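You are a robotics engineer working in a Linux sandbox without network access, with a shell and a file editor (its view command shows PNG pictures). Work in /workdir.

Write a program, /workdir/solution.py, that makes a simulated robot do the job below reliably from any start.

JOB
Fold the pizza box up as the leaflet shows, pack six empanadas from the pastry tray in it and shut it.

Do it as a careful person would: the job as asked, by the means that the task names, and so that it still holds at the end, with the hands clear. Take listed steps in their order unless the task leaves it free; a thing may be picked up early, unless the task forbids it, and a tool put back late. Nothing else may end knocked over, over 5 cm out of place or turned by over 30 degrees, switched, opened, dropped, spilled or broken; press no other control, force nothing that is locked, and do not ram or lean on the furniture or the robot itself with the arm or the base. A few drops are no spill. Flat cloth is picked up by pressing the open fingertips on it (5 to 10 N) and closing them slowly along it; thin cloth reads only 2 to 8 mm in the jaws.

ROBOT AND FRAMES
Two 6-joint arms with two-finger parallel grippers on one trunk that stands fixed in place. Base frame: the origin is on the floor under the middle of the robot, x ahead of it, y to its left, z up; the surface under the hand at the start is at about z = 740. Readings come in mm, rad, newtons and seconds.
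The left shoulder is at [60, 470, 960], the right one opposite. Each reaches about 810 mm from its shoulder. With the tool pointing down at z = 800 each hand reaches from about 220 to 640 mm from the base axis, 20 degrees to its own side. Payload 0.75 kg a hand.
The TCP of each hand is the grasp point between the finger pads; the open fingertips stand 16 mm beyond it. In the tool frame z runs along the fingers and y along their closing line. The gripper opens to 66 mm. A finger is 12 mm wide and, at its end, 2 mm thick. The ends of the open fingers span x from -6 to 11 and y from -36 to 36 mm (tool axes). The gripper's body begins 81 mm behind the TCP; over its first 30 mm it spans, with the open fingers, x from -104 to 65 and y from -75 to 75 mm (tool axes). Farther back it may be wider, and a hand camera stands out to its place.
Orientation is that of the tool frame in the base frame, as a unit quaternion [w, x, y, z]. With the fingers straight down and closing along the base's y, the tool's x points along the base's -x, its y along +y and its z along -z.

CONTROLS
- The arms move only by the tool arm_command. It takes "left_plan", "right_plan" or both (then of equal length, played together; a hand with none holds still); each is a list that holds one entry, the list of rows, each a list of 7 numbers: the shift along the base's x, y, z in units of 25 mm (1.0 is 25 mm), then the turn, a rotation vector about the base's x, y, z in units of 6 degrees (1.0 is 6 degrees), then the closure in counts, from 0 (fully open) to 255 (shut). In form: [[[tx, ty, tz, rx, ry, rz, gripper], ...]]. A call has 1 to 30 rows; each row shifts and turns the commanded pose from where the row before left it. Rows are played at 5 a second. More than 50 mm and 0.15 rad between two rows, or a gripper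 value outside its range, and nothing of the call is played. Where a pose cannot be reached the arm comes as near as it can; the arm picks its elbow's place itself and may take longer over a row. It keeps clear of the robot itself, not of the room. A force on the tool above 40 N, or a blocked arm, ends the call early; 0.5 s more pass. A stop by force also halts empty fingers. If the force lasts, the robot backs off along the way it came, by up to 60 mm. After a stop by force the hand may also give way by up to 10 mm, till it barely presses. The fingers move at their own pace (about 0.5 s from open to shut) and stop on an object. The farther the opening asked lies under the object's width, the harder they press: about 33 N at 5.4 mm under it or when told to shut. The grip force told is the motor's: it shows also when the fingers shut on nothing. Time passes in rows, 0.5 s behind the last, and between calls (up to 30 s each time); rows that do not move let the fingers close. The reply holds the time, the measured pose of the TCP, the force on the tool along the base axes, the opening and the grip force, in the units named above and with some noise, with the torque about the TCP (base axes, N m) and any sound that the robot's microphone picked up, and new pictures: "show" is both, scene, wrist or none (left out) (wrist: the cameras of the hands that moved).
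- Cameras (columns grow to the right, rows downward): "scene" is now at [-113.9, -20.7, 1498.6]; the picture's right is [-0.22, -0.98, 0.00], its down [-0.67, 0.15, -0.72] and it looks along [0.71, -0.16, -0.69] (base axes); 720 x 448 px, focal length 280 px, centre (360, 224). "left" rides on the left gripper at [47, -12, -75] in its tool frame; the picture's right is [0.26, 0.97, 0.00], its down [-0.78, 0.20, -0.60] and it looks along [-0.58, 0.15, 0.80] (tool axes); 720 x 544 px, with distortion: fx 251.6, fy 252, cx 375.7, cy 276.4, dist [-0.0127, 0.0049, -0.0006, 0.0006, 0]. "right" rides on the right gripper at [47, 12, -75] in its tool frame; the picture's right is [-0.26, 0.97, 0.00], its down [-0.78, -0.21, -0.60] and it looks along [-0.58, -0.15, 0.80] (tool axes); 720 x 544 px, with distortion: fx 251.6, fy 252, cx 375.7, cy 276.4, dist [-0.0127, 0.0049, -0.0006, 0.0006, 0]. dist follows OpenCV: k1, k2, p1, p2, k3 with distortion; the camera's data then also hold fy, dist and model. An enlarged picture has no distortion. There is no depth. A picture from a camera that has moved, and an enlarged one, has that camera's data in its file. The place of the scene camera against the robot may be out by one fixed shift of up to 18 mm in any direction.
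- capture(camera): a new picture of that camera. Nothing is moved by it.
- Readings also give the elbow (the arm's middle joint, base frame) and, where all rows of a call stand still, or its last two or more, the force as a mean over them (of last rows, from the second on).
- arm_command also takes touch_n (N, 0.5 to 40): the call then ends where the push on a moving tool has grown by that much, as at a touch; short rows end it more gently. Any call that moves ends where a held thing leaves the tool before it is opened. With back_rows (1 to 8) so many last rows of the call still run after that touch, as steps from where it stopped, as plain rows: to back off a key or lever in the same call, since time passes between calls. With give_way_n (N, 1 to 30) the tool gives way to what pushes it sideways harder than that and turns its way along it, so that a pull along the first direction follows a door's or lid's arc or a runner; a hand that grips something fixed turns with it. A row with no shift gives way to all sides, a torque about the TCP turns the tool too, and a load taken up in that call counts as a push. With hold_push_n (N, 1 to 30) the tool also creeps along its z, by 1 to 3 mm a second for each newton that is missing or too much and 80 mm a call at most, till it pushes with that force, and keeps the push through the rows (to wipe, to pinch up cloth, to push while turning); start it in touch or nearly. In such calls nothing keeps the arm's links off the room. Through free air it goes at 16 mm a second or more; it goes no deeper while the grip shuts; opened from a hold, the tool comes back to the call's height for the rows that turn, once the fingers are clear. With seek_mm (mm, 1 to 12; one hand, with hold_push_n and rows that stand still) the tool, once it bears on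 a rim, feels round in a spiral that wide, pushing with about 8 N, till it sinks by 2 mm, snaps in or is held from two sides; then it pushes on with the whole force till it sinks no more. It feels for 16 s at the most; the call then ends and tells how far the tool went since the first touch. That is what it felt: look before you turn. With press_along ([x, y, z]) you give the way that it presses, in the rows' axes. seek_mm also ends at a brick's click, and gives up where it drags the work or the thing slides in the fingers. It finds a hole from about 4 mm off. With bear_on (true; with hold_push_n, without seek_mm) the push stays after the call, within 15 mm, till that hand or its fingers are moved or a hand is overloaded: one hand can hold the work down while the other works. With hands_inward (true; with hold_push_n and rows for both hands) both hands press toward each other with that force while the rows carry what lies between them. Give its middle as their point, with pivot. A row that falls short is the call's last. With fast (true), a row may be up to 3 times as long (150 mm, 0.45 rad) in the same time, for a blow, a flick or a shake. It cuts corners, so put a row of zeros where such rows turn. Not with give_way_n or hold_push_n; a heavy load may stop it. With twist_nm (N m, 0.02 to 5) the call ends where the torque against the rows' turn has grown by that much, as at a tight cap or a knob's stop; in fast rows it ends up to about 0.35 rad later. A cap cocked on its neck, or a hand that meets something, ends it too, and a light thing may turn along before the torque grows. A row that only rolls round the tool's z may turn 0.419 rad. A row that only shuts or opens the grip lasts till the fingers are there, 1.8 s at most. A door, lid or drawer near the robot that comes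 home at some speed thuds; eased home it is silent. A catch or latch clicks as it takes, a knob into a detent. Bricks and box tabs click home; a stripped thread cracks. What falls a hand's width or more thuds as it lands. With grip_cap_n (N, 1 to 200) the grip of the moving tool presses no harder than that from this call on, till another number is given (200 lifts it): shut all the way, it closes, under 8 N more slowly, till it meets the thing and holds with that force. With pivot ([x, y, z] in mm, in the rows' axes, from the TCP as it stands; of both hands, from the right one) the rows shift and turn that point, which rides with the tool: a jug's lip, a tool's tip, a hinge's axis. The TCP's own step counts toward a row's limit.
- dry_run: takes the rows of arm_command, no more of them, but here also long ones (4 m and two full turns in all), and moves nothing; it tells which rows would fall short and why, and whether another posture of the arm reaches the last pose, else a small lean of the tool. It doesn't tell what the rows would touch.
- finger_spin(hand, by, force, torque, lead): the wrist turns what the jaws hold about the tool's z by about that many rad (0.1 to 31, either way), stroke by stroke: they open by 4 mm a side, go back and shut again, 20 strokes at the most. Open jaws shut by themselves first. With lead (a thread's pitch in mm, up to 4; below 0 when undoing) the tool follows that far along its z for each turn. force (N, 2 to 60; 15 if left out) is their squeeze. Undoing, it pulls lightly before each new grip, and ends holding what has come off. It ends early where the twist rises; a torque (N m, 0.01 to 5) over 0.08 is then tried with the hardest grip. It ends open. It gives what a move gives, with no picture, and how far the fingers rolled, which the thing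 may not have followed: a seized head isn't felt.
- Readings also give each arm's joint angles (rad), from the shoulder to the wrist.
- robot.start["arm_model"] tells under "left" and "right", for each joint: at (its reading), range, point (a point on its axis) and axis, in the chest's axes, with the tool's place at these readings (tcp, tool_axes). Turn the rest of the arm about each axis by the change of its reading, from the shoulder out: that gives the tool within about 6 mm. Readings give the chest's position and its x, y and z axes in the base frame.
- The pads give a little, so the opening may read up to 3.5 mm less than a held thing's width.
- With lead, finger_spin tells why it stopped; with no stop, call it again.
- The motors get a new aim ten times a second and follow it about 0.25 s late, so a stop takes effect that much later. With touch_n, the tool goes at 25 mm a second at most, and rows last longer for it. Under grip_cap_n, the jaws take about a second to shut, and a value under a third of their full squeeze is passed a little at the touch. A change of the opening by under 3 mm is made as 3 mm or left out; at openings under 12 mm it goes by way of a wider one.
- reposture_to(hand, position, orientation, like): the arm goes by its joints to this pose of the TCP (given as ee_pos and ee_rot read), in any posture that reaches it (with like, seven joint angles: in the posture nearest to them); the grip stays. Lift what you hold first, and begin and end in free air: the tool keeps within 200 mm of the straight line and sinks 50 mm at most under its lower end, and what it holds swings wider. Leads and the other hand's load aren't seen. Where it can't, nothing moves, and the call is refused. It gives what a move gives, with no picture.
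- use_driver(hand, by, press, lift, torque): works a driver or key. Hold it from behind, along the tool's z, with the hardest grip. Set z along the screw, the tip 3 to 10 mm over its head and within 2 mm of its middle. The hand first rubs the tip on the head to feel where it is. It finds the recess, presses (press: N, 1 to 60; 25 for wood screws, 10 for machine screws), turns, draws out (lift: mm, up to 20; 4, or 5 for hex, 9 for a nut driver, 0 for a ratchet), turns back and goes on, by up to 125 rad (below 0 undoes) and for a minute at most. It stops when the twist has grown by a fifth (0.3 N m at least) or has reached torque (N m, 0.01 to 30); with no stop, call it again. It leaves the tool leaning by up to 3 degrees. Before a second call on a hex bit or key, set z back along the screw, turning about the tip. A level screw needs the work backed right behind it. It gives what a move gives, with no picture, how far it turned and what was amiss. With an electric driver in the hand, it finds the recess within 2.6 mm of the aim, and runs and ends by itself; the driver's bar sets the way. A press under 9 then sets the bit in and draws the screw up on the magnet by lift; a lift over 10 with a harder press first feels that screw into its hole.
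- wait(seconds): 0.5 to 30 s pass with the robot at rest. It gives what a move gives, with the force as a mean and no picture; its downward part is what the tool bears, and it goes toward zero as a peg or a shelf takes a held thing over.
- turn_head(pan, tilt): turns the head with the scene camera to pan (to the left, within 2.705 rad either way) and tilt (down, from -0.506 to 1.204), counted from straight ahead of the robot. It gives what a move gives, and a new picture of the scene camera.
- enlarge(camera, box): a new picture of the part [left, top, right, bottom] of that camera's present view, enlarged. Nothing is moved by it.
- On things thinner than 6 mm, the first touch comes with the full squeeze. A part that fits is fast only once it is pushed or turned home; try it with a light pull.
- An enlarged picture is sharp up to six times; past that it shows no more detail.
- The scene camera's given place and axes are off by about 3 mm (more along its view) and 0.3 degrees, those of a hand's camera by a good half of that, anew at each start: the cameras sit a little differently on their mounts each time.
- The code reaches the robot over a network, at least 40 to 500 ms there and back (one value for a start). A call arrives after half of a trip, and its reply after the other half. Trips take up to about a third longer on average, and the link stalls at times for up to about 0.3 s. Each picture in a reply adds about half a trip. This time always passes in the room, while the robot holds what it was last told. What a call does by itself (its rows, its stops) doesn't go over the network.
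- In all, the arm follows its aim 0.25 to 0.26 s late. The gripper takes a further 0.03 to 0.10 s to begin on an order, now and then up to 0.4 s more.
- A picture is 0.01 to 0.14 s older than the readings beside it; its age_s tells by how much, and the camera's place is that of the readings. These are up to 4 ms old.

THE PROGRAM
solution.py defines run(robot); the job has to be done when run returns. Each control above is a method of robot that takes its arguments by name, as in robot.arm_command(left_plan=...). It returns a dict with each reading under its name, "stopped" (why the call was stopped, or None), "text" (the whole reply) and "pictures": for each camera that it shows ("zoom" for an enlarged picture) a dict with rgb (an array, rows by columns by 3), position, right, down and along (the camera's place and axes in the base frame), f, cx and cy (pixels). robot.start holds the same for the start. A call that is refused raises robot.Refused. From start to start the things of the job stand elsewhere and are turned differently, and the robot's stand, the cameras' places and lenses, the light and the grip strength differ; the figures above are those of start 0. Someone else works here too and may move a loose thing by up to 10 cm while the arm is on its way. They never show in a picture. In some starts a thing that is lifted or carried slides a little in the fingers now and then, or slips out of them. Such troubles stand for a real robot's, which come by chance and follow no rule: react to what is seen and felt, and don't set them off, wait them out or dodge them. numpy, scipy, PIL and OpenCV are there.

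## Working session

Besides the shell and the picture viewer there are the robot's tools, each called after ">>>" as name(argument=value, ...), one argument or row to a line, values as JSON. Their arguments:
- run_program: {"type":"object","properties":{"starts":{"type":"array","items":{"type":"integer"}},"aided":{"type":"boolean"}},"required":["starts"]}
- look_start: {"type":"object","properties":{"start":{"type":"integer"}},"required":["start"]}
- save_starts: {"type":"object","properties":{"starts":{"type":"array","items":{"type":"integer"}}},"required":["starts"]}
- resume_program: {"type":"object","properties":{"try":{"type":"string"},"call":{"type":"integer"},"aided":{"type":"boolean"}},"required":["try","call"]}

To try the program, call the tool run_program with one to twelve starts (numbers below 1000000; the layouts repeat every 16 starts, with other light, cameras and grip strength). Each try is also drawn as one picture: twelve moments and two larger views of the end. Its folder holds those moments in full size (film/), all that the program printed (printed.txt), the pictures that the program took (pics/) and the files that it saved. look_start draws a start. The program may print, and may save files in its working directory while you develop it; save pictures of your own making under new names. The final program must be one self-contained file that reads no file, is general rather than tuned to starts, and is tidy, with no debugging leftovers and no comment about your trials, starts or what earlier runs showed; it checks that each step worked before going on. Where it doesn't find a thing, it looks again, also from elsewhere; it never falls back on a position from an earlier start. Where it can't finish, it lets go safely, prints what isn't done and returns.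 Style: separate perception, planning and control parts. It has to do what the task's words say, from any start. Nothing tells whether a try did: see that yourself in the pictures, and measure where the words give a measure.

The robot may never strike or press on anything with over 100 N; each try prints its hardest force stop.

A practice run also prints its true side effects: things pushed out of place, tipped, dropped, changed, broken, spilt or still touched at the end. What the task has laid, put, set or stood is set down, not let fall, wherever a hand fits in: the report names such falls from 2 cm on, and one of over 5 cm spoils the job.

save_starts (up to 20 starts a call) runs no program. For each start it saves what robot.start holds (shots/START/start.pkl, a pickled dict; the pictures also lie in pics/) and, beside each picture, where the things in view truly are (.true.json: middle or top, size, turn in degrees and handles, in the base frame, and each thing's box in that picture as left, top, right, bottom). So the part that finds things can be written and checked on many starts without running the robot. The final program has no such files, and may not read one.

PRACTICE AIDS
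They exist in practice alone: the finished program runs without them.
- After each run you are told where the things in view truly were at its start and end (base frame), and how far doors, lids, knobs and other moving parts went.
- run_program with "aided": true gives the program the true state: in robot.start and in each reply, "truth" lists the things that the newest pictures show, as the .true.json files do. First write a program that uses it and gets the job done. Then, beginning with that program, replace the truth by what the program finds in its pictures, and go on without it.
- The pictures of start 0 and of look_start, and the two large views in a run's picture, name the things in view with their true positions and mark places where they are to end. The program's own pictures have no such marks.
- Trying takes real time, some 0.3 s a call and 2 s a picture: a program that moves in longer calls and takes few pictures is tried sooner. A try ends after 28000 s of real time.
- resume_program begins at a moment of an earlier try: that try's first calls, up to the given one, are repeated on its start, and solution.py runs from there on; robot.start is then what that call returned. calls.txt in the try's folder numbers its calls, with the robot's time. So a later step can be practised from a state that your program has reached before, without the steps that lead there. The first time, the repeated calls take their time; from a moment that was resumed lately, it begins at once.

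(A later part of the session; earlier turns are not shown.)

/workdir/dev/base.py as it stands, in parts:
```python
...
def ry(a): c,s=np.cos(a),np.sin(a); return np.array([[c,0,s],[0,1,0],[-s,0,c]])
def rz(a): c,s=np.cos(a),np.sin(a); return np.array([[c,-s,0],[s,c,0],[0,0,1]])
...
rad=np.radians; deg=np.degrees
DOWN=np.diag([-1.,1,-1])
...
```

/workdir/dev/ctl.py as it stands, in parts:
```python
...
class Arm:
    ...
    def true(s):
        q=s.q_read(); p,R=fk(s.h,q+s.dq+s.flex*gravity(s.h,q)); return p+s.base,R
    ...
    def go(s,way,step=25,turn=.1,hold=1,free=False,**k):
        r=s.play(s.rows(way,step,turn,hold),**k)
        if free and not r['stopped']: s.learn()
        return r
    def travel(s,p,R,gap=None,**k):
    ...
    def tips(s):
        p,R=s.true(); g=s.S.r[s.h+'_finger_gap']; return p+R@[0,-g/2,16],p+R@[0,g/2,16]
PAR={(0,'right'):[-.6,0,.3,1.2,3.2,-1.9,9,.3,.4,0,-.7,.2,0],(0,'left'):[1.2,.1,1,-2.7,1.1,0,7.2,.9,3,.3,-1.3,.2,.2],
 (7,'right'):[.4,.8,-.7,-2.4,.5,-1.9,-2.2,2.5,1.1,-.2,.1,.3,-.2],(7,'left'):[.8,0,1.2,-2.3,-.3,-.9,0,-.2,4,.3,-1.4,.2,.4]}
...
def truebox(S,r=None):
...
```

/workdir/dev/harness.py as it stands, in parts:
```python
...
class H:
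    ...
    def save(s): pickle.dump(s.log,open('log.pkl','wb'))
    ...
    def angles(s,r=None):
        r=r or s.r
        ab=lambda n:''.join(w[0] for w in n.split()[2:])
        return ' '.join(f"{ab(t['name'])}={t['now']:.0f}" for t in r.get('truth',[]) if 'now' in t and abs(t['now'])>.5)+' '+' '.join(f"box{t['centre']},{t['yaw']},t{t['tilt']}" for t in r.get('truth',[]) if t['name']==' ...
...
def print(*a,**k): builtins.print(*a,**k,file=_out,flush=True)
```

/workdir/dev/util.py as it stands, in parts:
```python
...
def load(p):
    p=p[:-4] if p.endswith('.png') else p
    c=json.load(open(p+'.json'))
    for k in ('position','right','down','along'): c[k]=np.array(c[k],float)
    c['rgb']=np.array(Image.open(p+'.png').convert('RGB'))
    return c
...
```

View /workdir/v/s.png

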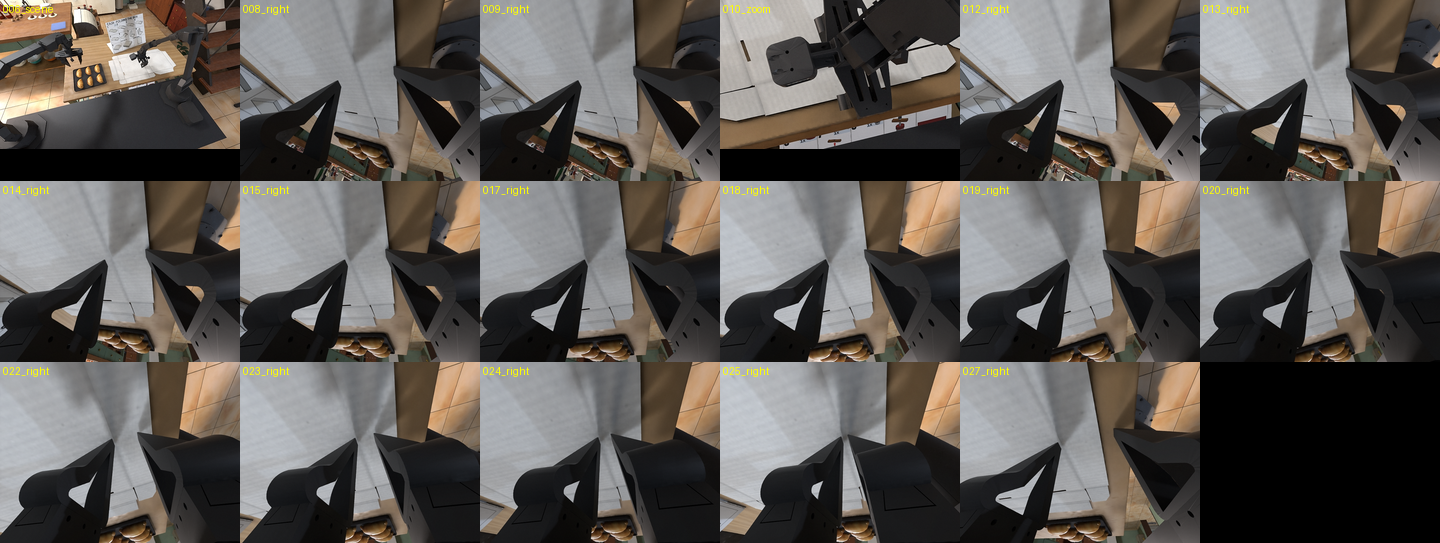

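```bash
cd /workdir; ls; ls dev runs; cat dev/base.py dev/harness.py dev/ctl.py dev/mk.sh dev/show.sh
```

```text
__pycache__
dev
pics
runs
shots
solution.py
start0
v
dev:
base.py
c1.py
c2.py
c3.py
c4.py
ctl.py
e1.py
e2.py
e3.py
e4.py
e5.py
flat.py
g1.py
harness.py
kin.py
mk.sh
r1.py
r2.py
sheet.py
show.sh
util.py

runs:
002_start0
003_start0
004_start0
005_start0
006_start0
006_start1
006_start14
006_start7
007_start0
008_start0
009_start0
010_start0
011_start1
import numpy as np, cv2, pickle
from scipy.spatial.transform import Rotation as Rot
np.set_printoptions(precision=2,suppress=True,linewidth=200)
def rx(a): c,s=np.cos(a),np.sin(a); return np.array([[1,0,0],[0,c,-s],[0,s,c]])
def ry(a): c,s=np.cos(a),np.sin(a); return np.array([[c,0,s],[0,1,0],[-s,0,c]])
def rz(a): c,s=np.cos(a),np.sin(a); return np.array([[c,-s,0],[s,c,0],[0,0,1]])
def rv(R): return Rot.from_matrix(R).as_rotvec()
def mat(v): return Rot.from_rotvec(v).as_matrix()
def quat(q): return Rot.from_quat([q[1],q[2],q[3],q[0]]).as_matrix()
rad=np.radians; deg=np.degrees
DOWN=np.diag([-1.,1,-1])
SIGN={'left':-1,'right':1}
def shoulder(h): return np.array([60.,-470.*SIGN[h],960.])
QMIN=np.array([-3.054,-1.815,0.035,-3.054,-1.832,-3.054]); QMAX=np.array([3.054,1.2217,3.106,3.054,2.199,3.054])
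def fk(h,q,jac=False):
    s=SIGN[h]; p=shoulder(h); P=[p,p]; R=rz(s*q[0]); A=[np.array([0,0,s*1.]),R[:,1]]
    R=R@ry(q[1]); p=p+R@[59.55,0,300]; P.append(p); A.append(R[:,1])
    R=R@ry(q[2]); p=p+R@[0,0,300]; P.append(p); A.append(s*R[:,2])
    R=R@rz(s*q[3]); P.append(p); A.append(R[:,1])
    R=R@ry(q[4]); p=p+R@[0,0,199.7]; P.append(p); A.append(s*R[:,2])
    R=R@rz(s*q[5])
    if jac:
        P=np.array(P);A=np.array(A)
        return p,R,np.vstack([np.cross(A,p-P).T,A.T]),P
    return p,R
def ik(h,p,R,flip=False):
    s=SIGN[h]; w=np.asarray(p)-199.7*R[:,2]-shoulder(h)
    psi=np.arctan2(w[1],w[0]); r=np.hypot(w[0],w[1]); d=np.linalg.norm(w)
    L1=np.hypot(59.55,300); off=np.arctan2(59.55,300)
    c=(d*d-L1*L1-300**2)/(2*L1*300)
    if abs(c)>1: return None
    e=np.arccos(c); a=np.arctan2(r,w[2])-np.arctan2(300*np.sin(e),L1+300*np.cos(e))
    q2=a-off; q3=e+off
    W=(rz(psi)@ry(q2+q3)).T@R
    b=np.arccos(np.clip(W[2,2],-1,1)); a1=np.arctan2(W[1,2],W[0,2]); a3=np.arctan2(W[2,1],-W[2,0])
    if flip: b=-b; a1-=np.pi*np.sign(a1); a3-=np.pi*np.sign(a3)
    return np.array([s*psi,q2,q3,s*a1,b,s*a3])
def qof(r,h): return np.array(r[h+'_joint angles'])[[0,1,3,4,5,6]]
def pose(r,h): return np.array(r[h+'_ee_pos'],float),quat(r[h+'_ee_rot'])
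def rows_between(p0,R0,p1,R1,g,step=30,turn=0.12,n=None):
    d=np.asarray(p1)-p0; w=rv(R1@R0.T)
    n=n or max(1,int(np.ceil(max(np.linalg.norm(d)/step,np.linalg.norm(w)/turn))))
    return [[*map(float,d/n/25),*map(float,deg(w)/n/6),float(g)]]*n
def proj(c,P):
    P=np.asarray(P,float); d=P-c['position']
    x=d@c['right']/(d@c['along']); y=d@c['down']/(d@c['along'])
    if 'dist' in c:
        k1,k2,p1,p2,k3=c['dist']; r2=x*x+y*y
        s=1+k1*r2+k2*r2**2+k3*r2**3
        x,y=x*s+2*p1*x*y+p2*(r2+2*x*x), y*s+p1*(r2+2*y*y)+2*p2*x*y
    return np.stack([c['f']*x+c['cx'],c.get('fy',c['f'])*y+c['cy']],-1)
def counts(gap): return float(np.clip(255*(1-gap/66.),0,255))
class H:
    def __init__(s,robot):
        s.robot=robot; s.r=robot.start; s.log=[]
        s.cmd={h:pose(s.r,h) for h in SIGN}; s.gap={h:66. for h in SIGN}
        s.corr={h:(np.zeros(3),np.eye(3)) for h in SIGN}; s.T={}; s.upd(s.r)
    def upd(s,r):
        for t in r.get('truth',[]): s.T[t['name'].replace('pizza box ','')]=t
    def call(s,name='arm_command',**k):
        r=getattr(s.robot,name)(**k)
        if 'right_ee_pos' in r: s.r=r
        s.upd(r); s.log.append((name,k,{a:b for a,b in r.items() if a!='pictures'},{a:{x:y for x,y in b.items() if x!='rgb'} for a,b in r['pictures'].items()}))
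        if r.get('stopped'): print('STOP',r['stopped'])
        return r
    def save(s): pickle.dump(s.log,open('log.pkl','wb'))
    def true(s,h):
        p,R=pose(s.r,h); dp,dR=s.corr[h]; return p+dp,dR@R
    def go(s,h,way,step=30,turn=0.12,hold=1,**k):
        """way: list of (p,R,gap[,n]) true poses"""
        dp,dR=s.corr[h]; rows=[]; p0,R0=s.cmd[h]; g0=s.gap[h]
        for w in way:
            p,R,g=w[:3]; p=np.asarray(p,float)-dp; R=dR.T@R
            rr=rows_between(p0,R0,p,R,0,step,turn,w[3] if len(w)>3 else None)
            rows+=[r[:6]+[counts(g0+(g-g0)*(i+1)/len(rr))] for i,r in enumerate(rr)]; p0,R0,g0=p,R,g
        rows+=[[0]*6+[counts(g0)]]*hold
        show=k.pop('show',None)
        for i in range(0,len(rows),30):
            kk=dict(k); 
            if show and i+30>=len(rows): kk['show']=show
            r=s.call(**{h+'_plan':[rows[i:i+30]]},**kk)
            if r['stopped']: s.cmd[h]=pose(r,h); s.gap[h]=g0; return r
        s.cmd[h]=(p0,R0); s.gap[h]=g0
        return r
    def box(s):
        t=s.T['pizza box']; c=np.array(t['centre']); c[2]=740
        return c,t['yaw']+180
    def calib(s,h,org=None,yaw=None):
        c=s.call('capture',camera=h)['pictures'][h]
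        if org is None: org,yaw=s.box()
        x,res,*_=fit(c,org,yaw); p,R=pose(s.r,h)
        s.corr[h]=(c['position']+x[:3]+mat(x[3:])@(p-c['position'])-p,mat(x[3:]))
        print('calib',s.corr[h][0],deg(x[3:]),len(res),np.median(abs(res)).round(2))
    def angles(s,r=None):
        r=r or s.r
        ab=lambda n:''.join(w[0] for w in n.split()[2:])
        return ' '.join(f"{ab(t['name'])}={t['now']:.0f}" for t in r.get('truth',[]) if 'now' in t and abs(t['now'])>.5)+' '+' '.join(f"box{t['centre']},{t['yaw']},t{t['tilt']}" for t in r.get('truth',[]) if t['name']=='pizza box')
    def zoom(s,P,half=80):
        c=s.robot.start['pictures']['scene'] if 'scene' in s.robot.start['pictures'] else s.scene
        u=proj(c,np.array(P,float)); w=half*c['f']/((np.array(P)-c['position'])@c['along'])
        return s.call('enlarge',camera='scene',box=[int(u[0]-1.6*w),int(u[1]-w),int(u[0]+1.6*w),int(u[1]+w)])
import builtins
_out=open('out.txt','w')
def print(*a,**k): builtins.print(*a,**k,file=_out,flush=True)
def gravity(h,q):
    p,R,J,P=fk(h,q,True); tau=np.zeros(6)
    for pt,n,m in (((P[1]+P[2])/2,2,.8),((P[2]+P[3])/2,3,.6),(P[3],3,.4),(P[3]+R[:,2]*100,6,.8)):
        tau[:n]+=m*np.sum(J[3:,:n].T*np.cross(pt-P[:n],[0,0,-1]),1)
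    return tau/[1,700,450,60,60,30]
LAG0=rad([.17,.3,.42,.16,.2,.2]); LAG1=rad([0,.75,0,0,0,0]); SAG=rad([0,1.15,.35,.35,.25,0])
class Arm:
    def __init__(s,S,h,par):
        s.S=S; s.h=h; s.dq=rad(par[:6]); s.base=np.array(par[6:9]); s.flex=rad(np.r_[0,par[9:13],0])
        s.q=qof(S.r,h); s.sg=np.zeros(6); s.cmd=fk(h,s.q-SAG*gravity(h,s.q)); s.gap=66.; s.bias=(np.zeros(3),np.eye(3)); s.flip=False
        s.goal=s.true()
    def q_read(s):
        p,R=pose(s.S.r,s.h); q=qof(s.S.r,s.h); p0,R0,J,_=fk(s.h,q,True)
        e=np.r_[p-p0,rv(R@R0.T)*100]; J=J*np.r_[1,1,1,100,100,100][:,None]*np.r_[1,1,1,.01,.01,.01][:,None]
        return q+np.linalg.solve(J[:3].T@J[:3]+np.eye(6)*1e4,J[:3].T@e[:3])
    def true(s):
        q=s.q_read(); p,R=fk(s.h,q+s.dq+s.flex*gravity(s.h,q)); return p+s.base,R
    def joints(s,p,R):
        q=ik(s.h,p-s.base,R,s.flip)
        if q is None or (q<QMIN+.04).any() or (q>QMAX-.04).any(): raise RuntimeError(f'out of reach {p} {q}')
        return q-s.dq-s.flex*gravity(s.h,q)
    def row(s,q,gap,F=None):
        s.sg=np.clip(s.sg+(q-s.q)/rad(.08),-1,1); s.q=q; tau=gravity(s.h,q)
        qc=q+(LAG0+LAG1*abs(tau))*s.sg-SAG*tau
        p,R=fk(s.h,qc); p=p-s.bias[0]; R=R@s.bias[1].T
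        if F is not None: p=p+F
        r=[*map(float,(p-s.cmd[0])/25),*map(float,deg(rv(R@s.cmd[1].T))/6),counts(gap)]; s.cmd=(p,R); s.gap=gap
        return r
    def rows(s,way,step=25,turn=.1,hold=1):
        rows=[]
        for w in way:
            p,R,g=w[:3]; p0,R0=s.goal; g0=s.gap; d=p-p0; a=rv(R@R0.T)
            n=w[3] if len(w)>3 else max(1,int(np.ceil(max(np.linalg.norm(d)/step,np.linalg.norm(a)/turn))))
            for i in range(1,n+1): rows.append(s.row(s.joints(p0+d*i/n,mat(a*i/n)@R0),g0+(g-g0)*i/n))
            s.goal=(np.array(p,float),R)
        return rows+[[0]*6+[counts(s.gap)]]*hold
    def play(s,rows,show=None,**k):
        for i in range(0,len(rows),30):
            kk=dict(k)
            if show and i+30>=len(rows): kk['show']=show
            r=s.S.call(**{s.h+'_plan':[rows[i:i+30]]},**kk)
            if r['stopped']:
                s.cmd=pose(r,s.h); s.bias=(np.zeros(3),np.eye(3)); s.q=s.q_read(); s.goal=s.true(); break
        return r
    def learn(s):
        p,R=fk(s.h,s.q_read()); p0,R0=fk(s.h,s.q)
        s.bias=(s.bias[0]+p-p0,R0.T@R@s.bias[1])
    def go(s,way,step=25,turn=.1,hold=1,free=False,**k):
        r=s.play(s.rows(way,step,turn,hold),**k)
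        if free and not r['stopped']: s.learn()
        return r
    def travel(s,p,R,gap=None,**k):
        q0=s.joints(*s.goal); q1=s.joints(p,R); gap=s.gap if gap is None else gap; n=2
        while True:
            pp=[fk(s.h,q0+(q1-q0)*i/n) for i in range(n+1)]
            if all(np.linalg.norm(a[0]-b[0])<30 and np.linalg.norm(rv(a[1]@b[1].T))<.12 for a,b in zip(pp,pp[1:])): break
            n+=1
        rows=[s.row(q0+(q1-q0)*i/n,gap) for i in range(1,n+1)]; s.goal=(np.array(p,float),R)
        r=s.play(rows+[[0]*6+[counts(gap)]],**k)
        if not r['stopped']: s.learn()
        return r
    def tips(s):
        p,R=s.true(); g=s.S.r[s.h+'_finger_gap']; return p+R@[0,-g/2,16],p+R@[0,g/2,16]
PAR={(0,'right'):[-.6,0,.3,1.2,3.2,-1.9,9,.3,.4,0,-.7,.2,0],(0,'left'):[1.2,.1,1,-2.7,1.1,0,7.2,.9,3,.3,-1.3,.2,.2],
 (7,'right'):[.4,.8,-.7,-2.4,.5,-1.9,-2.2,2.5,1.1,-.2,.1,.3,-.2],(7,'left'):[.8,0,1.2,-2.3,-.3,-.9,0,-.2,4,.3,-1.4,.2,.4]}
PIV={'pizza box':(0,0),'back wall':(0,-111.6),'front wall':(0,111.6),'left side':(126.5,0),'right side':(-126.5,0)}
def truebox(S,r=None):
    r=r or S.call('capture',camera='scene'); a=[];b=[];dirs=[]
    for t in r['truth']:
        n=t['name'].replace('pizza box ','')
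        if n in PIV: a.append(PIV[n]); b.append(t.get('pivot',t['centre'])[:2])
        if n=='pizza box': y0=t['yaw']+180
    a=np.array(a,float);b=np.array(b,float);a0,b0=a.mean(0),b.mean(0);Hh=(a-a0).T@(b-b0)
    y=np.arctan2(Hh[0,1]-Hh[1,0],Hh[0,0]+Hh[1,1]) if len(a)>2 else rad(y0)
    return np.r_[b0-rz(y)[:2,:2]@a0,740],deg(y)
PAR[1,'right']=[-.7,-.5,1.4,2,-1.9,.9,-6,-2.4,-1.2,.2,-1.4,-.3,0]; PAR[1,'left']=[.1,.3,.4,-.2,-1.1,.7,-2.4,2,5.8,0,-.3,.1,.2]
#!/bin/bash
# mk.sh exp.py
cd /workdir
( cat dev/base.py; sed -n '3,/^if __name__/p' dev/flat.py | head -n -1; cat dev/harness.py dev/ctl.py; cat dev/$1 ) > solution.py
python3 -m py_compile solution.py
#!/bin/bash
# show.sh cols width [skip]
cd /workdir; d=$(ls -d runs/* | tail -1); cat $d/out.txt; tail -5 $d/printed.txt; python3 dev/sheet.py ${1:-4} ${2:-360} $(ls $d/pics/*.png | grep -v /000_ | tail -n +${3:-1})
```

```bash
cd /workdir; cat dev/e5.py; cat dev/flat.py; cat dev/util.py; cat dev/sheet.py
```

```text
def run(robot):
    S=H(robot); h='right'; A=Arm(S,h,PAR[1,h])
    org,yaw=np.array([455.4,-302.7,740]),0; B=rz(rad(yaw))
    def tool(a,roll,gap):
        R=B@ry(rad(roll))@rz(rad(90))@DOWN   # tool y = -X(box)
        return org+B@a+R@[0,gap/2,-16],R,gap
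    def rep(n):
        a,b=[B.T@(t-org) for t in A.tips()]
        print(n,'A',a,'B',b,'gap',S.r['right_finger_gap'],S.r['right_finger_force'],'F',B.T@S.r['right_force'],S.angles())
    A.travel(*tool((30,-60,40),0,60))
    A.go([tool((30,-60,15),0,60)],free=True)
    A.go([tool((30,-60,1),0,60)],step=4); rep('down')
    A.go([tool((-15,-60,1),0,60)],step=6); rep('drag')
    A.go([tool((-15,-60,40),0,60)],free=True,show='scene'); rep('up')
    org,yaw=truebox(S,S.r); B=rz(rad(yaw)); print(org,yaw)
    A.travel(*tool((-117,0,40),-20,66))
    A.go([tool((-117,0,15),-20,66)],free=True,show='wrist')
    A.go([tool((-117,0,0),-20,66)],step=4,show='wrist'); rep('down')
    S.zoom(org+B@[-150,0,0],100)
    A.go([tool((-117,0,0),-20,48)],hold=3,grip_cap_n=8,show='wrist'); rep('shut')
    for roll,g in ((-15,48),(-10,48),(-5,48),(0,47),(5,45),(10,42),(10,36),(10,30),(5,22),(0,15),(0,8)):
        A.go([tool((-117,0,0),roll,g)],hold=1,turn=0.05,show='wrist'); rep('roll')
    A.go([tool((-117,0,0),0,66)],hold=3,show='wrist'); rep('open')
    S.save()
from util import *
from base import *
from scipy.ndimage import map_coordinates
from scipy.optimize import least_squares
# half outline (X>0), from front to back
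HALF=[(0,214.5),(55,214.5),(57,217.4),(86,217.4),(88,214.3),(121.7,214.3),(124.4,167.5),(124.4,161),(128.7,161),(128.7,111.6),(130.5,108),(130.5,167.9),(164.2,167.9),(174.1,147.7),(174.1,108),(176,108),(176,-108),(174.1,-108),(174.1,-144.4),(164.2,-163.2),(130.6,-163.2),(130.6,-108),(127.6,-111.6),(127.6,-161),(123,-161),(123,-167),(132,-173),(147,-185.5),(162.3,-210),(162.3,-353),(123,-367.5),(123,-374),(116.5,-374),(105,-415.2),(0,-415.2)]
SLOT=[(53,102.5),(53,107),(90,107),(90,102.5)]
def segs(HALF=HALF,SLOT=SLOT):
    S=[]
    H=np.array(HALF,float); Q=np.array(SLOT+SLOT[:1],float)
    for P,sg,off in ((H,1,0),(Q,-1,100)):
        for i in range(len(P)-1):
            a,b=P[i],P[i+1]; t=(b-a)/np.linalg.norm(b-a); n=sg*np.array([-t[1],t[0]])
            for m in (1,-1): S.append((off+i,a*[m,1],b*[m,1],n*[m,1]))
    return S
def samples(S,step=4):
    P=[];N=[];I=[]
    for i,a,b,n in S:
        L=np.linalg.norm(b-a)
        if L<8: continue
        for t in np.linspace(2/L,1-2/L,max(2,int(L/step))): P.append(a+t*(b-a));N.append(n);I.append((i,t))
    P=np.c_[P,np.full(len(P),3.)];N=np.c_[N,np.zeros(len(N))]
    return P,N,np.array(I)
def moved(c,x):
    d=dict(c); R=mat(x[3:6]); d['position']=c['position']+x[:3]
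    for k in ('right','down','along'): d[k]=R@c[k]
    return d
def darkmask(rgb):
    g=rgb.max(2); m=(g<85).astype(np.uint8)
    m=cv2.morphologyEx(m,cv2.MORPH_OPEN,np.ones((9,9),np.uint8))
    return cv2.dilate(m,np.ones((9,9),np.uint8))>0
def fit(c,org,yaw,S=None,ranges=(30,20,10,5,3,3),x=None):
    P,N,I=samples(S or segs()); Rb=rz(rad(yaw)); Pw=P@Rb.T+[org[0],org[1],740]; Nw=N@Rb.T
    rgb=c['rgb'].astype(float); B=rgb[...,2]; h,w=B.shape; mask=darkmask(c['rgb'])
    x=np.zeros(6) if x is None else x
    for rg in ranges:
        d=moved(c,x); u=proj(d,Pw); T=np.cross(Nw,[0,0,1]); t=proj(d,Pw+T*.5)-u; t/=np.linalg.norm(t,axis=1)[:,None]
        n=np.c_[t[:,1],-t[:,0]]; sc=np.sum((proj(d,Pw+Nw)-u)*n,1); n*=np.sign(sc)[:,None]; sc=abs(sc)
        ok=((Pw-d['position'])@d['along']>20)&(u[:,0]>3)&(u[:,0]<w-4)&(u[:,1]>3)&(u[:,1]<h-4)
        inner=(I[:,0]>=100)|np.isin(I[:,0],[8,10,20,22])
        if rg>10: ok&=~inner
        s=np.arange(-rg-1,rg+1.01,.5); q=u[:,None]+s[None,:,None]*n[:,None]
        pr=map_coordinates(B,[q[...,1],q[...,0]],order=1,mode='nearest'); mk=map_coordinates(mask.astype(float),[q[...,1],q[...,0]],order=0,cval=1)
        g=pr[:,:-2]-pr[:,2:]; g[mk[:,1:-1]>0]=0; ss=s[1:-1]
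        k=np.argmax(g[:,1:-1],1)+1; r=np.arange(len(k)); g0,g1,g2=g[r,k-1],g[r,k],g[r,k+1]
        off=ss[k]+.5*.5*(g0-g2)/np.minimum(g0-2*g1+g2,-1e-6); ok&=(g1>18)&(g0>0)&(g2>0)
        tgt=u+off[:,None]*n
        f=lambda x:np.r_[np.sum((proj(moved(c,x),Pw[ok])-tgt[ok])*n[ok],1),x[:3]/30,x[3:]/0.2]
        x=least_squares(f,x,loss='cauchy',f_scale=max(.5,rg/6),x_scale=[1,1,1,.005,.005,.005]).x
    res=-f(x)[:-6]
    return x,res,I[ok],sc[ok],tgt[ok]
if __name__=='__main__':
    import glob,sys
    log=pickle.load(open('runs/003_start0/log.pkl','rb'))[28:]
    fs=sorted(glob.glob('runs/003_start0/pics/*right.png'))[1:]
    al=[]
    for f,(k,r,_) in zip(fs,log):
        c=load(f); x,res,I,sc,t=fit(c,(444.9,-273),21.24)
        p,R=pose(r,'right'); dp=c['position']+x[:3]+mat(x[3:])@(p-c['position'])-p
        print(f[-13:],'dTCP',dp,'drot',deg(x[3:]),'tool',deg(R.T@x[3:]),len(res),round(np.median(abs(res)),2),qof(r,'right'))
        al.append(np.c_[I,res/sc,sc])
    al=np.vstack(al)
    for i in np.unique(al[:,0]):
        a=al[(al[:,0]==i)&(al[:,3]>.6)]
        if len(a)>4: print(int(i),len(a),np.median(a[a[:,1]<.5,2]).round(2),np.median(a[a[:,1]>=.5,2]).round(2),end=' | ')
import json, numpy as np, cv2
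from PIL import Image
def load(p):
    p=p[:-4] if p.endswith('.png') else p
    c=json.load(open(p+'.json'))
    for k in ('position','right','down','along'): c[k]=np.array(c[k],float)
    c['rgb']=np.array(Image.open(p+'.png').convert('RGB'))
    return c
def proj(c,P):
    P=np.asarray(P,float)
    d=P-c['position']
    x=d@c['right']/(d@c['along']); y=d@c['down']/(d@c['along'])
    if 'dist' in c:
        k1,k2,p1,p2,k3=c['dist']; r2=x*x+y*y
        s=1+k1*r2+k2*r2**2+k3*r2**3
        x,y=x*s+2*p1*x*y+p2*(r2+2*x*x), y*s+p1*(r2+2*y*y)+2*p2*x*y
    return np.stack([c['f']*x+c['cx'],c.get('fy',c['f'])*y+c['cy']],-1)
def rect(c,org,yaw,xr,yr,z=743,s=2.0):
    """top view; columns: box -Y, rows: box -X"""
    Y=np.arange(yr[1],yr[0],-1/s); X=np.arange(xr[1],xr[0],-1/s)
    YY,XX=np.meshgrid(Y,X)
    a=np.radians(yaw)
    P=np.stack([org[0]+XX*np.cos(a)-YY*np.sin(a),org[1]+XX*np.sin(a)+YY*np.cos(a),np.full_like(XX,z)],-1)
    uv=proj(c,P).astype(np.float32)
    return cv2.remap(c['rgb'],uv[...,0],uv[...,1],cv2.INTER_CUBIC)
import sys,glob
from PIL import Image, ImageDraw
def sheet(files,out,cols=4,w=400,crop=None):
    ims=[Image.open(f).convert('RGB') for f in files]
    if crop: ims=[i.crop(crop) for i in ims]
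    hs=[int(i.height*w/i.width) for i in ims]; h=max(hs)
    W=Image.new('RGB',(cols*w,h*((len(ims)+cols-1)//cols)))
    for k,(i,f) in enumerate(zip(ims,files)):
        i=i.resize((w,hs[k]),Image.LANCZOS); ImageDraw.Draw(i).text((3,3),f.split('/')[-1][:-4],fill=(255,255,0))
        W.paste(i,((k%cols)*w,(k//cols)*h))
    W.save(out)
if __name__=='__main__':
    cols,w=int(sys.argv[1]),int(sys.argv[2]); sheet(sys.argv[3:],'v/s.png',cols,w)
```

View /workdir/start0/pics/000_scene.png

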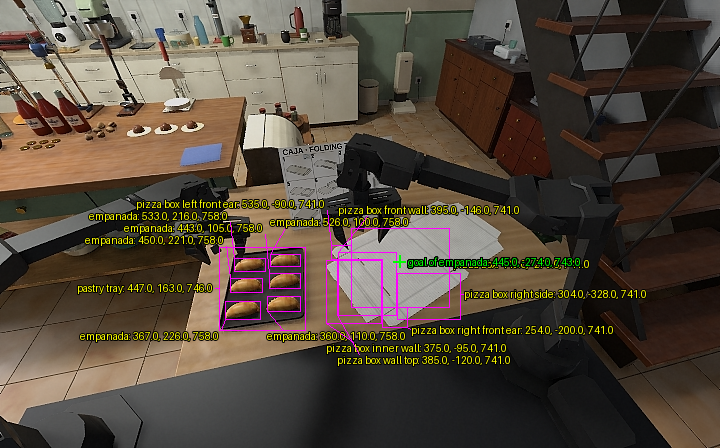

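```bash
cd /workdir; python3 - <<'E'
import json,glob
t=json.load(open(glob.glob('shots/1/pics/*scene.true.json')[0]))
for x in (t if isinstance(t,list) else t.get('things',t)):
    if 'pizza' in x['name'] : print({k:v for k,v in x.items() if k not in('box',)})
E
cat > dev/e6.py <<'E'
def run(robot):
    S=H(robot); h='right'; A=Arm(S,h,PAR[1,h])
    org,yaw=np.array([455.4,-302.7,740]),0; B=rz(rad(yaw))
    def tool(a,roll,gap):
        R=B@ry(rad(roll))@rz(rad(90))@DOWN   # tool y = -X(box)
        return org+B@a+R@[0,gap/2,-16],R,gap
    def rep(n):
        a,b=[B.T@(t-org) for t in A.tips()]
        print(n,'A',a,'B',b,'gap',S.r['right_finger_gap'],S.r['right_finger_force'],'F',B.T@S.r['right_force'],S.angles())
    A.travel(*tool((30,-60,40),0,60))
    A.go([tool((30,-60,15),0,60)],free=True)
    for z in (4,2,0,-2):
        A.go([tool((30,-60,z),0,60)],step=4,hold=2); rep('down')
    A.go([tool((-40,-60,-2),0,60)],step=6); rep('drag')
    A.go([tool((-40,-60,40),0,60)],free=True,show='scene'); rep('up')
    org,yaw=truebox(S,S.r); B=rz(rad(yaw)); print(org,yaw)
    if org[0]>400: return
    A.travel(*tool((-117,0,40),-20,66))
    A.go([tool((-117,0,15),-20,66)],free=True,show='wrist')
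    A.go([tool((-117,0,0),-20,66)],step=4,show='wrist'); rep('down')
    A.go([tool((-117,0,-2),-20,48)],hold=3,grip_cap_n=8,show='wrist'); rep('shut')
    for roll,g in ((-15,48),(-10,48),(-5,48),(0,47),(5,45),(10,42),(10,36),(10,30),(5,22),(0,15),(0,8)):
        A.go([tool((-117,0,-2),roll,g)],hold=1,turn=0.05,show='wrist'); rep('roll')
    A.go([tool((-117,0,-2),0,66)],hold=3,show='wrist'); rep('open')
    S.save()
E
bash dev/mk.sh e6.py
```

```text
{'name': 'pizza box', 'centre': [456.0, -303.0, 741.0], 'size': [253.0, 223.0, 3.0], 'yaw': -180.0, 'tilt': 0, 'foot_top_z': [740.0, 743.0]}
{'name': 'pizza box inside', 'top': [456.0, -304.0, 743.0], 'size': [226.0, 186.0], 'yaw': -180.0}
{'name': 'pizza box right front ear', 'centre': [304.0, -165.0, 741.0], 'handles': [[309.0, -143.0, 741.0]], 'moves': 'turns', 'axis': [1.0, 0.0, 0.0], 'pivot': [304.0, -195.0, 741.0], 'now': 0.0, 'shut_open': [90.0, 0.0]}
{'name': 'pizza box wall top', 'centre': [455.0, -139.0, 741.0], 'moves': 'turns', 'axis': [1.0, 0.0, 0.0], 'pivot': [455.0, -142.0, 741.0], 'now': -0.0, 'shut_open': [90.0, 0.0]}
{'name': 'pizza box inner wall', 'centre': [455.0, -111.0, 741.0], 'handles': [[455.0, -95.0, 741.0]], 'moves': 'turns', 'axis': [1.0, 0.0, 0.0], 'pivot': [455.0, -135.0, 741.0], 'now': 0.0, 'shut_open': [90.0, 0.0]}
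{'name': 'pizza box front wall', 'centre': [455.0, -166.0, 741.0], 'moves': 'turns', 'axis': [1.0, 0.0, 0.0], 'pivot': [455.0, -191.0, 741.0], 'now': -0.0, 'shut_open': [90.0, 0.0]}
{'name': 'pizza box right side', 'centre': [304.0, -303.0, 741.0], 'moves': 'turns', 'axis': [0.0, 1.0, 0.0], 'pivot': [329.0, -303.0, 741.0], 'now': 0.0, 'shut_open': [90.0, 0.0]}
{'name': 'pizza box left front ear', 'centre': [606.0, -165.0, 741.0], 'handles': [[596.0, -142.0, 741.0]], 'moves': 'turns', 'axis': [1.0, 0.0, 0.0], 'pivot': [607.0, -194.0, 741.0], 'now': 0.0, 'shut_open': [90.0, 0.0]}
{'name': 'pizza box right back ear', 'centre': [305.0, -439.0, 741.0], 'handles': [[309.0, -460.0, 741.0]], 'moves': 'turns', 'axis': [-1.0, 0.0, 0.0], 'pivot': [304.0, -411.0, 741.0], 'now': 0.0, 'shut_open': [90.0, 0.0]}
```

>>> run_program(
  starts=[1],
  aided=true,
)

```text
start 1: the program ran to its end; ended at 15 s after 8 calls; force stops 0; side effects: none; picture: runs/012_start1/film.png
truly, at the start (base frame, mm): pizza box middle [456.0, -303.0, 741.0], turned -180.0 degrees; empanada middle [372.0, 192.0, 758.0], turned 6.0 degrees; pizza box inside top [456.0, -304.0, 743.0], turned -180.0 degrees; empanada middle [377.0, 109.0, 758.0], turned 2.0 degrees; empanada middle [498.0, 33.0, 758.0], turned 1.0 degrees; empanada middle [488.0, 199.0, 758.0], turned 0.0 degrees; empanada middle [493.0, 116.0, 758.0], turned 7.0 degrees; empanada middle [382.0, 26.0, 758.0], turned 8.0 degrees; pastry tray middle [435.0, 113.0, 746.0], turned 4.0 degrees; pizza box right front ear middle [304.0, -165.0, 741.0], turned to 0.0 degrees (shut 90.0, open 0.0); pizza box wall top middle [455.0, -139.0, 741.0], turned to -0.0 degrees (shut 90.0, open 0.0); pizza box inner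 wall middle [455.0, -111.0, 741.0], turned to 0.0 degrees (shut 90.0, open 0.0); pizza box front wall middle [455.0, -166.0, 741.0], turned to -0.0 degrees (shut 90.0, open 0.0); pizza box right side middle [304.0, -303.0, 741.0], turned to 0.0 degrees (shut 90.0, open 0.0); pizza box left front ear middle [606.0, -165.0, 741.0], turned to 0.0 degrees (shut 90.0, open 0.0); pizza box right back ear middle [305.0, -439.0, 741.0], turned to 0.0 degrees (shut 90.0, open 0.0)
truly, at the end (base frame, mm): pizza box middle [429.0, -301.0, 741.0], turned -179.0 degrees; empanada middle [372.0, 192.0, 758.0], turned 6.0 degrees; pizza box inside top [429.0, -303.0, 743.0], turned -179.0 degrees; empanada middle [377.0, 109.0, 758.0], turned 2.0 degrees; empanada middle [498.0, 33.0, 758.0], turned 1.0 degrees; empanada middle [488.0, 199.0, 758.0], turned 0.0 degrees; empanada middle [493.0, 116.0, 758.0], turned 7.0 degrees; empanada middle [382.0, 26.0, 758.0], turned 8.0 degrees; pizza box back wall middle [431.0, -437.0, 742.0], turned to 0.0 degrees (shut 90.0, open 0.0); pizza box right side middle [278.0, -303.0, 742.0], turned to 0.0 degrees (shut 90.0, open 0.0); pizza box right back ear middle [280.0, -439.0, 742.0], turned to 0.0 degrees (shut 90.0, open 0.0); pizza box front wall middle [427.0, -165.0, 742.0], turned to 0.0 degrees (shut 90.0, open 0.0); pizza box left side middle [580.0, -299.0, 742.0], turned to 0.0 degrees (shut 90.0, open 0.0); pizza box left back ear middle [582.0, -435.0, 742.0], turned to 0.0 degrees (shut 90.0, open 0.0); pizza box lid middle [433.0, -568.0, 741.0], turned to -0.0 degrees (shut 90.0, open 0.0); pizza box right front ear middle [276.0, -165.0, 742.0], turned to 0.0 degrees (shut 90.0, open 0.0)
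truly, parts that move: pizza box right front ear turns from 90 (shut) to 0 (open) degrees: 0 at the start, 0 to 0 on the way, 0 at the end; pizza box wall top turns from 90 (shut) to 0 (open) degrees: -0 at the start, -0 to -0 on the way, 0 at the end; pizza box inner wall turns from 90 (shut) to 0 (open) degrees: 0 at the start, 0 to 0 on the way, 0 at the end; pizza box front wall turns from 90 (shut) to 0 (open) degrees: -0 at the start, -0 to -0 on the way, 0 at the end; pizza box right side turns from 90 (shut) to 0 (open) degrees: 0 at the start, 0 to 0 on the way, 0 at the end; pizza box left front ear turns from 90 (shut) to 0 (open) degrees: 0 at the start, 0 to 0 on the way, 0 at the end; pizza box right back ear turns from 90 (shut) to 0 (open) degrees: 0 at the start, 0 to 0 on the way, 0 at the end; pizza box back wall turns from 90 (shut) to 0 (open) degrees: -0 at the start, -0 to -0 on the way, 0 at the end
```

```bash
cd /workdir; bash dev/show.sh 4 360
```

```text
down A [ 29.35 -60.57   5.37] B [-30.65 -60.9    5.38] gap 60.0 0.1 F [0.8 0.3 1.2]  box[456.0, -303.0, 741.0],-180.0,t0
down A [ 29.33 -60.82   3.81] B [-30.67 -61.11   3.86] gap 60.0 0.2 F [0.6 0.1 2.3]  box[456.0, -303.0, 741.0],-180.0,t0
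down A [ 29.38 -61.06   1.64] B [-30.62 -61.33   1.68] gap 60.0 0.0 F [ 1.3 -0.4  3.2]  box[456.0, -303.0, 741.0],-180.0,t0
down A [ 29.68 -61.06   1.67] B [-30.52 -61.33   1.68] gap 60.2 0.4 F [-2.4 -0.6 10.2]  box[456.0, -303.0, 741.0],-180.0,t0
drag A [-38.43 -60.58   1.71] B [-98.23 -60.33   1.24] gap 59.8 0.1 F [ 5.4  0.  -0.1]  box[429.0, -301.0, 741.0],-179.0,t0
up A [-41.41 -60.64  40.33] B [-101.41  -60.72   40.5 ] gap 60.0 0.1 F [-0.5  0.2 -3.5]  box[429.0, -301.0, 741.0],-179.0,t0
[ 429.4 -300.8  740. ] 0.846716184270826
```

View /workdir/v/s.png

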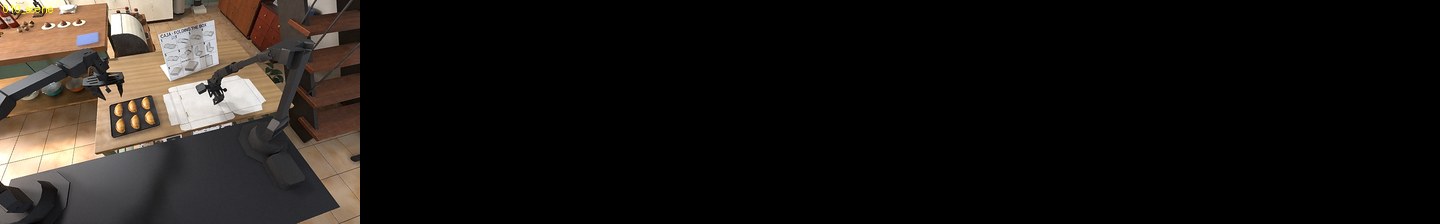

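```bash
cd /workdir; python3 - <<'E'
s=open('dev/e6.py').read()
s=s.replace("""    for z in (4,2,0,-2):
        A.go([tool((30,-60,z),0,60)],step=4,hold=2); rep('down')
    A.go([tool((-40,-60,-2),0,60)],step=6); rep('drag')
    A.go([tool((-40,-60,40),0,60)],free=True,show='scene'); rep('up')
""","""    A.go([tool((30,-60,2),0,60)],step=4,hold=2); rep('down')
    A.go([tool((30,-60,2),0,60)],hold=5,hold_push_n=8); rep('push')
    r=A.go([tool((-40,-60,2),0,60)],step=6,hold_push_n=8); rep('drag'); print(r['text'])
    A.go([tool((-40,-60,40),0,60)],free=True,show='scene'); rep('up')
""")
open('dev/e6.py','w').write(s)
E
bash dev/mk.sh e6.py
```

```text
(no output)
```

>>> run_program(
  starts=[1],
  aided=true,
)

```text
start 1: the program ran to its end; ended at 14 s after 6 calls; force stops 0; side effects: none; picture: runs/013_start1/film.png
truly, at the start (base frame, mm): pizza box middle [456.0, -303.0, 741.0], turned -180.0 degrees; empanada middle [372.0, 192.0, 758.0], turned 6.0 degrees; pizza box inside top [456.0, -304.0, 743.0], turned -180.0 degrees; empanada middle [377.0, 109.0, 758.0], turned 2.0 degrees; empanada middle [498.0, 33.0, 758.0], turned 1.0 degrees; empanada middle [488.0, 199.0, 758.0], turned 0.0 degrees; empanada middle [493.0, 116.0, 758.0], turned 7.0 degrees; empanada middle [382.0, 26.0, 758.0], turned 8.0 degrees; pastry tray middle [435.0, 113.0, 746.0], turned 4.0 degrees; pizza box right front ear middle [304.0, -165.0, 741.0], turned to 0.0 degrees (shut 90.0, open 0.0); pizza box wall top middle [455.0, -139.0, 741.0], turned to -0.0 degrees (shut 90.0, open 0.0); pizza box inner wall middle [455.0, -111.0, 741.0], turned to 0.0 degrees (shut 90.0, open 0.0); pizza box front wall middle [455.0, -166.0, 741.0],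 turned to -0.0 degrees (shut 90.0, open 0.0); pizza box right side middle [304.0, -303.0, 741.0], turned to 0.0 degrees (shut 90.0, open 0.0); pizza box left front ear middle [606.0, -165.0, 741.0], turned to 0.0 degrees (shut 90.0, open 0.0); pizza box right back ear middle [305.0, -439.0, 741.0], turned to 0.0 degrees (shut 90.0, open 0.0)
truly, at the end (base frame, mm): pizza box middle [408.0, -299.0, 741.0], turned -180.0 degrees; empanada middle [372.0, 192.0, 758.0], turned 6.0 degrees; pizza box inside top [408.0, -301.0, 743.0], turned -180.0 degrees; empanada middle [377.0, 109.0, 758.0], turned 2.0 degrees; empanada middle [498.0, 33.0, 758.0], turned 1.0 degrees; empanada middle [488.0, 199.0, 758.0], turned 0.0 degrees; empanada middle [493.0, 116.0, 758.0], turned 7.0 degrees; empanada middle [382.0, 26.0, 758.0], turned 8.0 degrees; pizza box back wall middle [409.0, -435.0, 741.0], turned to -0.0 degrees (shut 90.0, open 0.0); pizza box right side middle [257.0, -300.0, 742.0], turned to 0.0 degrees (shut 90.0, open 0.0); pizza box right back ear middle [258.0, -435.0, 742.0], turned to 0.3 degrees (shut 90.0, open 0.0); pizza box left side middle [559.0, -298.0, 742.0], turned to 0.0 degrees (shut 90.0, open 0.0); pizza box left back ear middle [560.0, -434.0, 742.0], turned to 0.0 degrees (shut 90.0, open 0.0); pizza box front wall middle [407.0, -163.0, 742.0], turned to 0.0 degrees (shut 90.0, open 0.0); pizza box lid middle [410.0, -566.0, 741.0], turned to 0.0 degrees (shut 90.0, open 0.0); pizza box wall top middle [407.0, -135.0, 742.0], turned to -0.0 degrees (shut 90.0, open 0.0)
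truly, parts that move: pizza box right front ear turns from 90 (shut) to 0 (open) degrees: 0 at the start, 0 to 0 on the way, 0 at the end; pizza box wall top turns from 90 (shut) to 0 (open) degrees: -0 at the start, -0 to -0 on the way, -0 at the end; pizza box inner wall turns from 90 (shut) to 0 (open) degrees: 0 at the start, 0 to 0 on the way, 0 at the end; pizza box front wall turns from 90 (shut) to 0 (open) degrees: -0 at the start, -0 to 0.1 on the way, 0 at the end; pizza box right side turns from 90 (shut) to 0 (open) degrees: 0 at the start, 0 to 0 on the way, 0 at the end; pizza box left front ear turns from 90 (shut) to 0 (open) degrees: 0 at the start, 0 to 0 on the way, 0 at the end; pizza box right back ear turns from 90 (shut) to 0 (open) degrees: 0 at the start, 0 to 0.3 on the way, 0.3 at the end; pizza box back wall turns from 90 (shut) to 0 (open) degrees: -0 at the start, -0 to -0 on the way, -0 at the end
```

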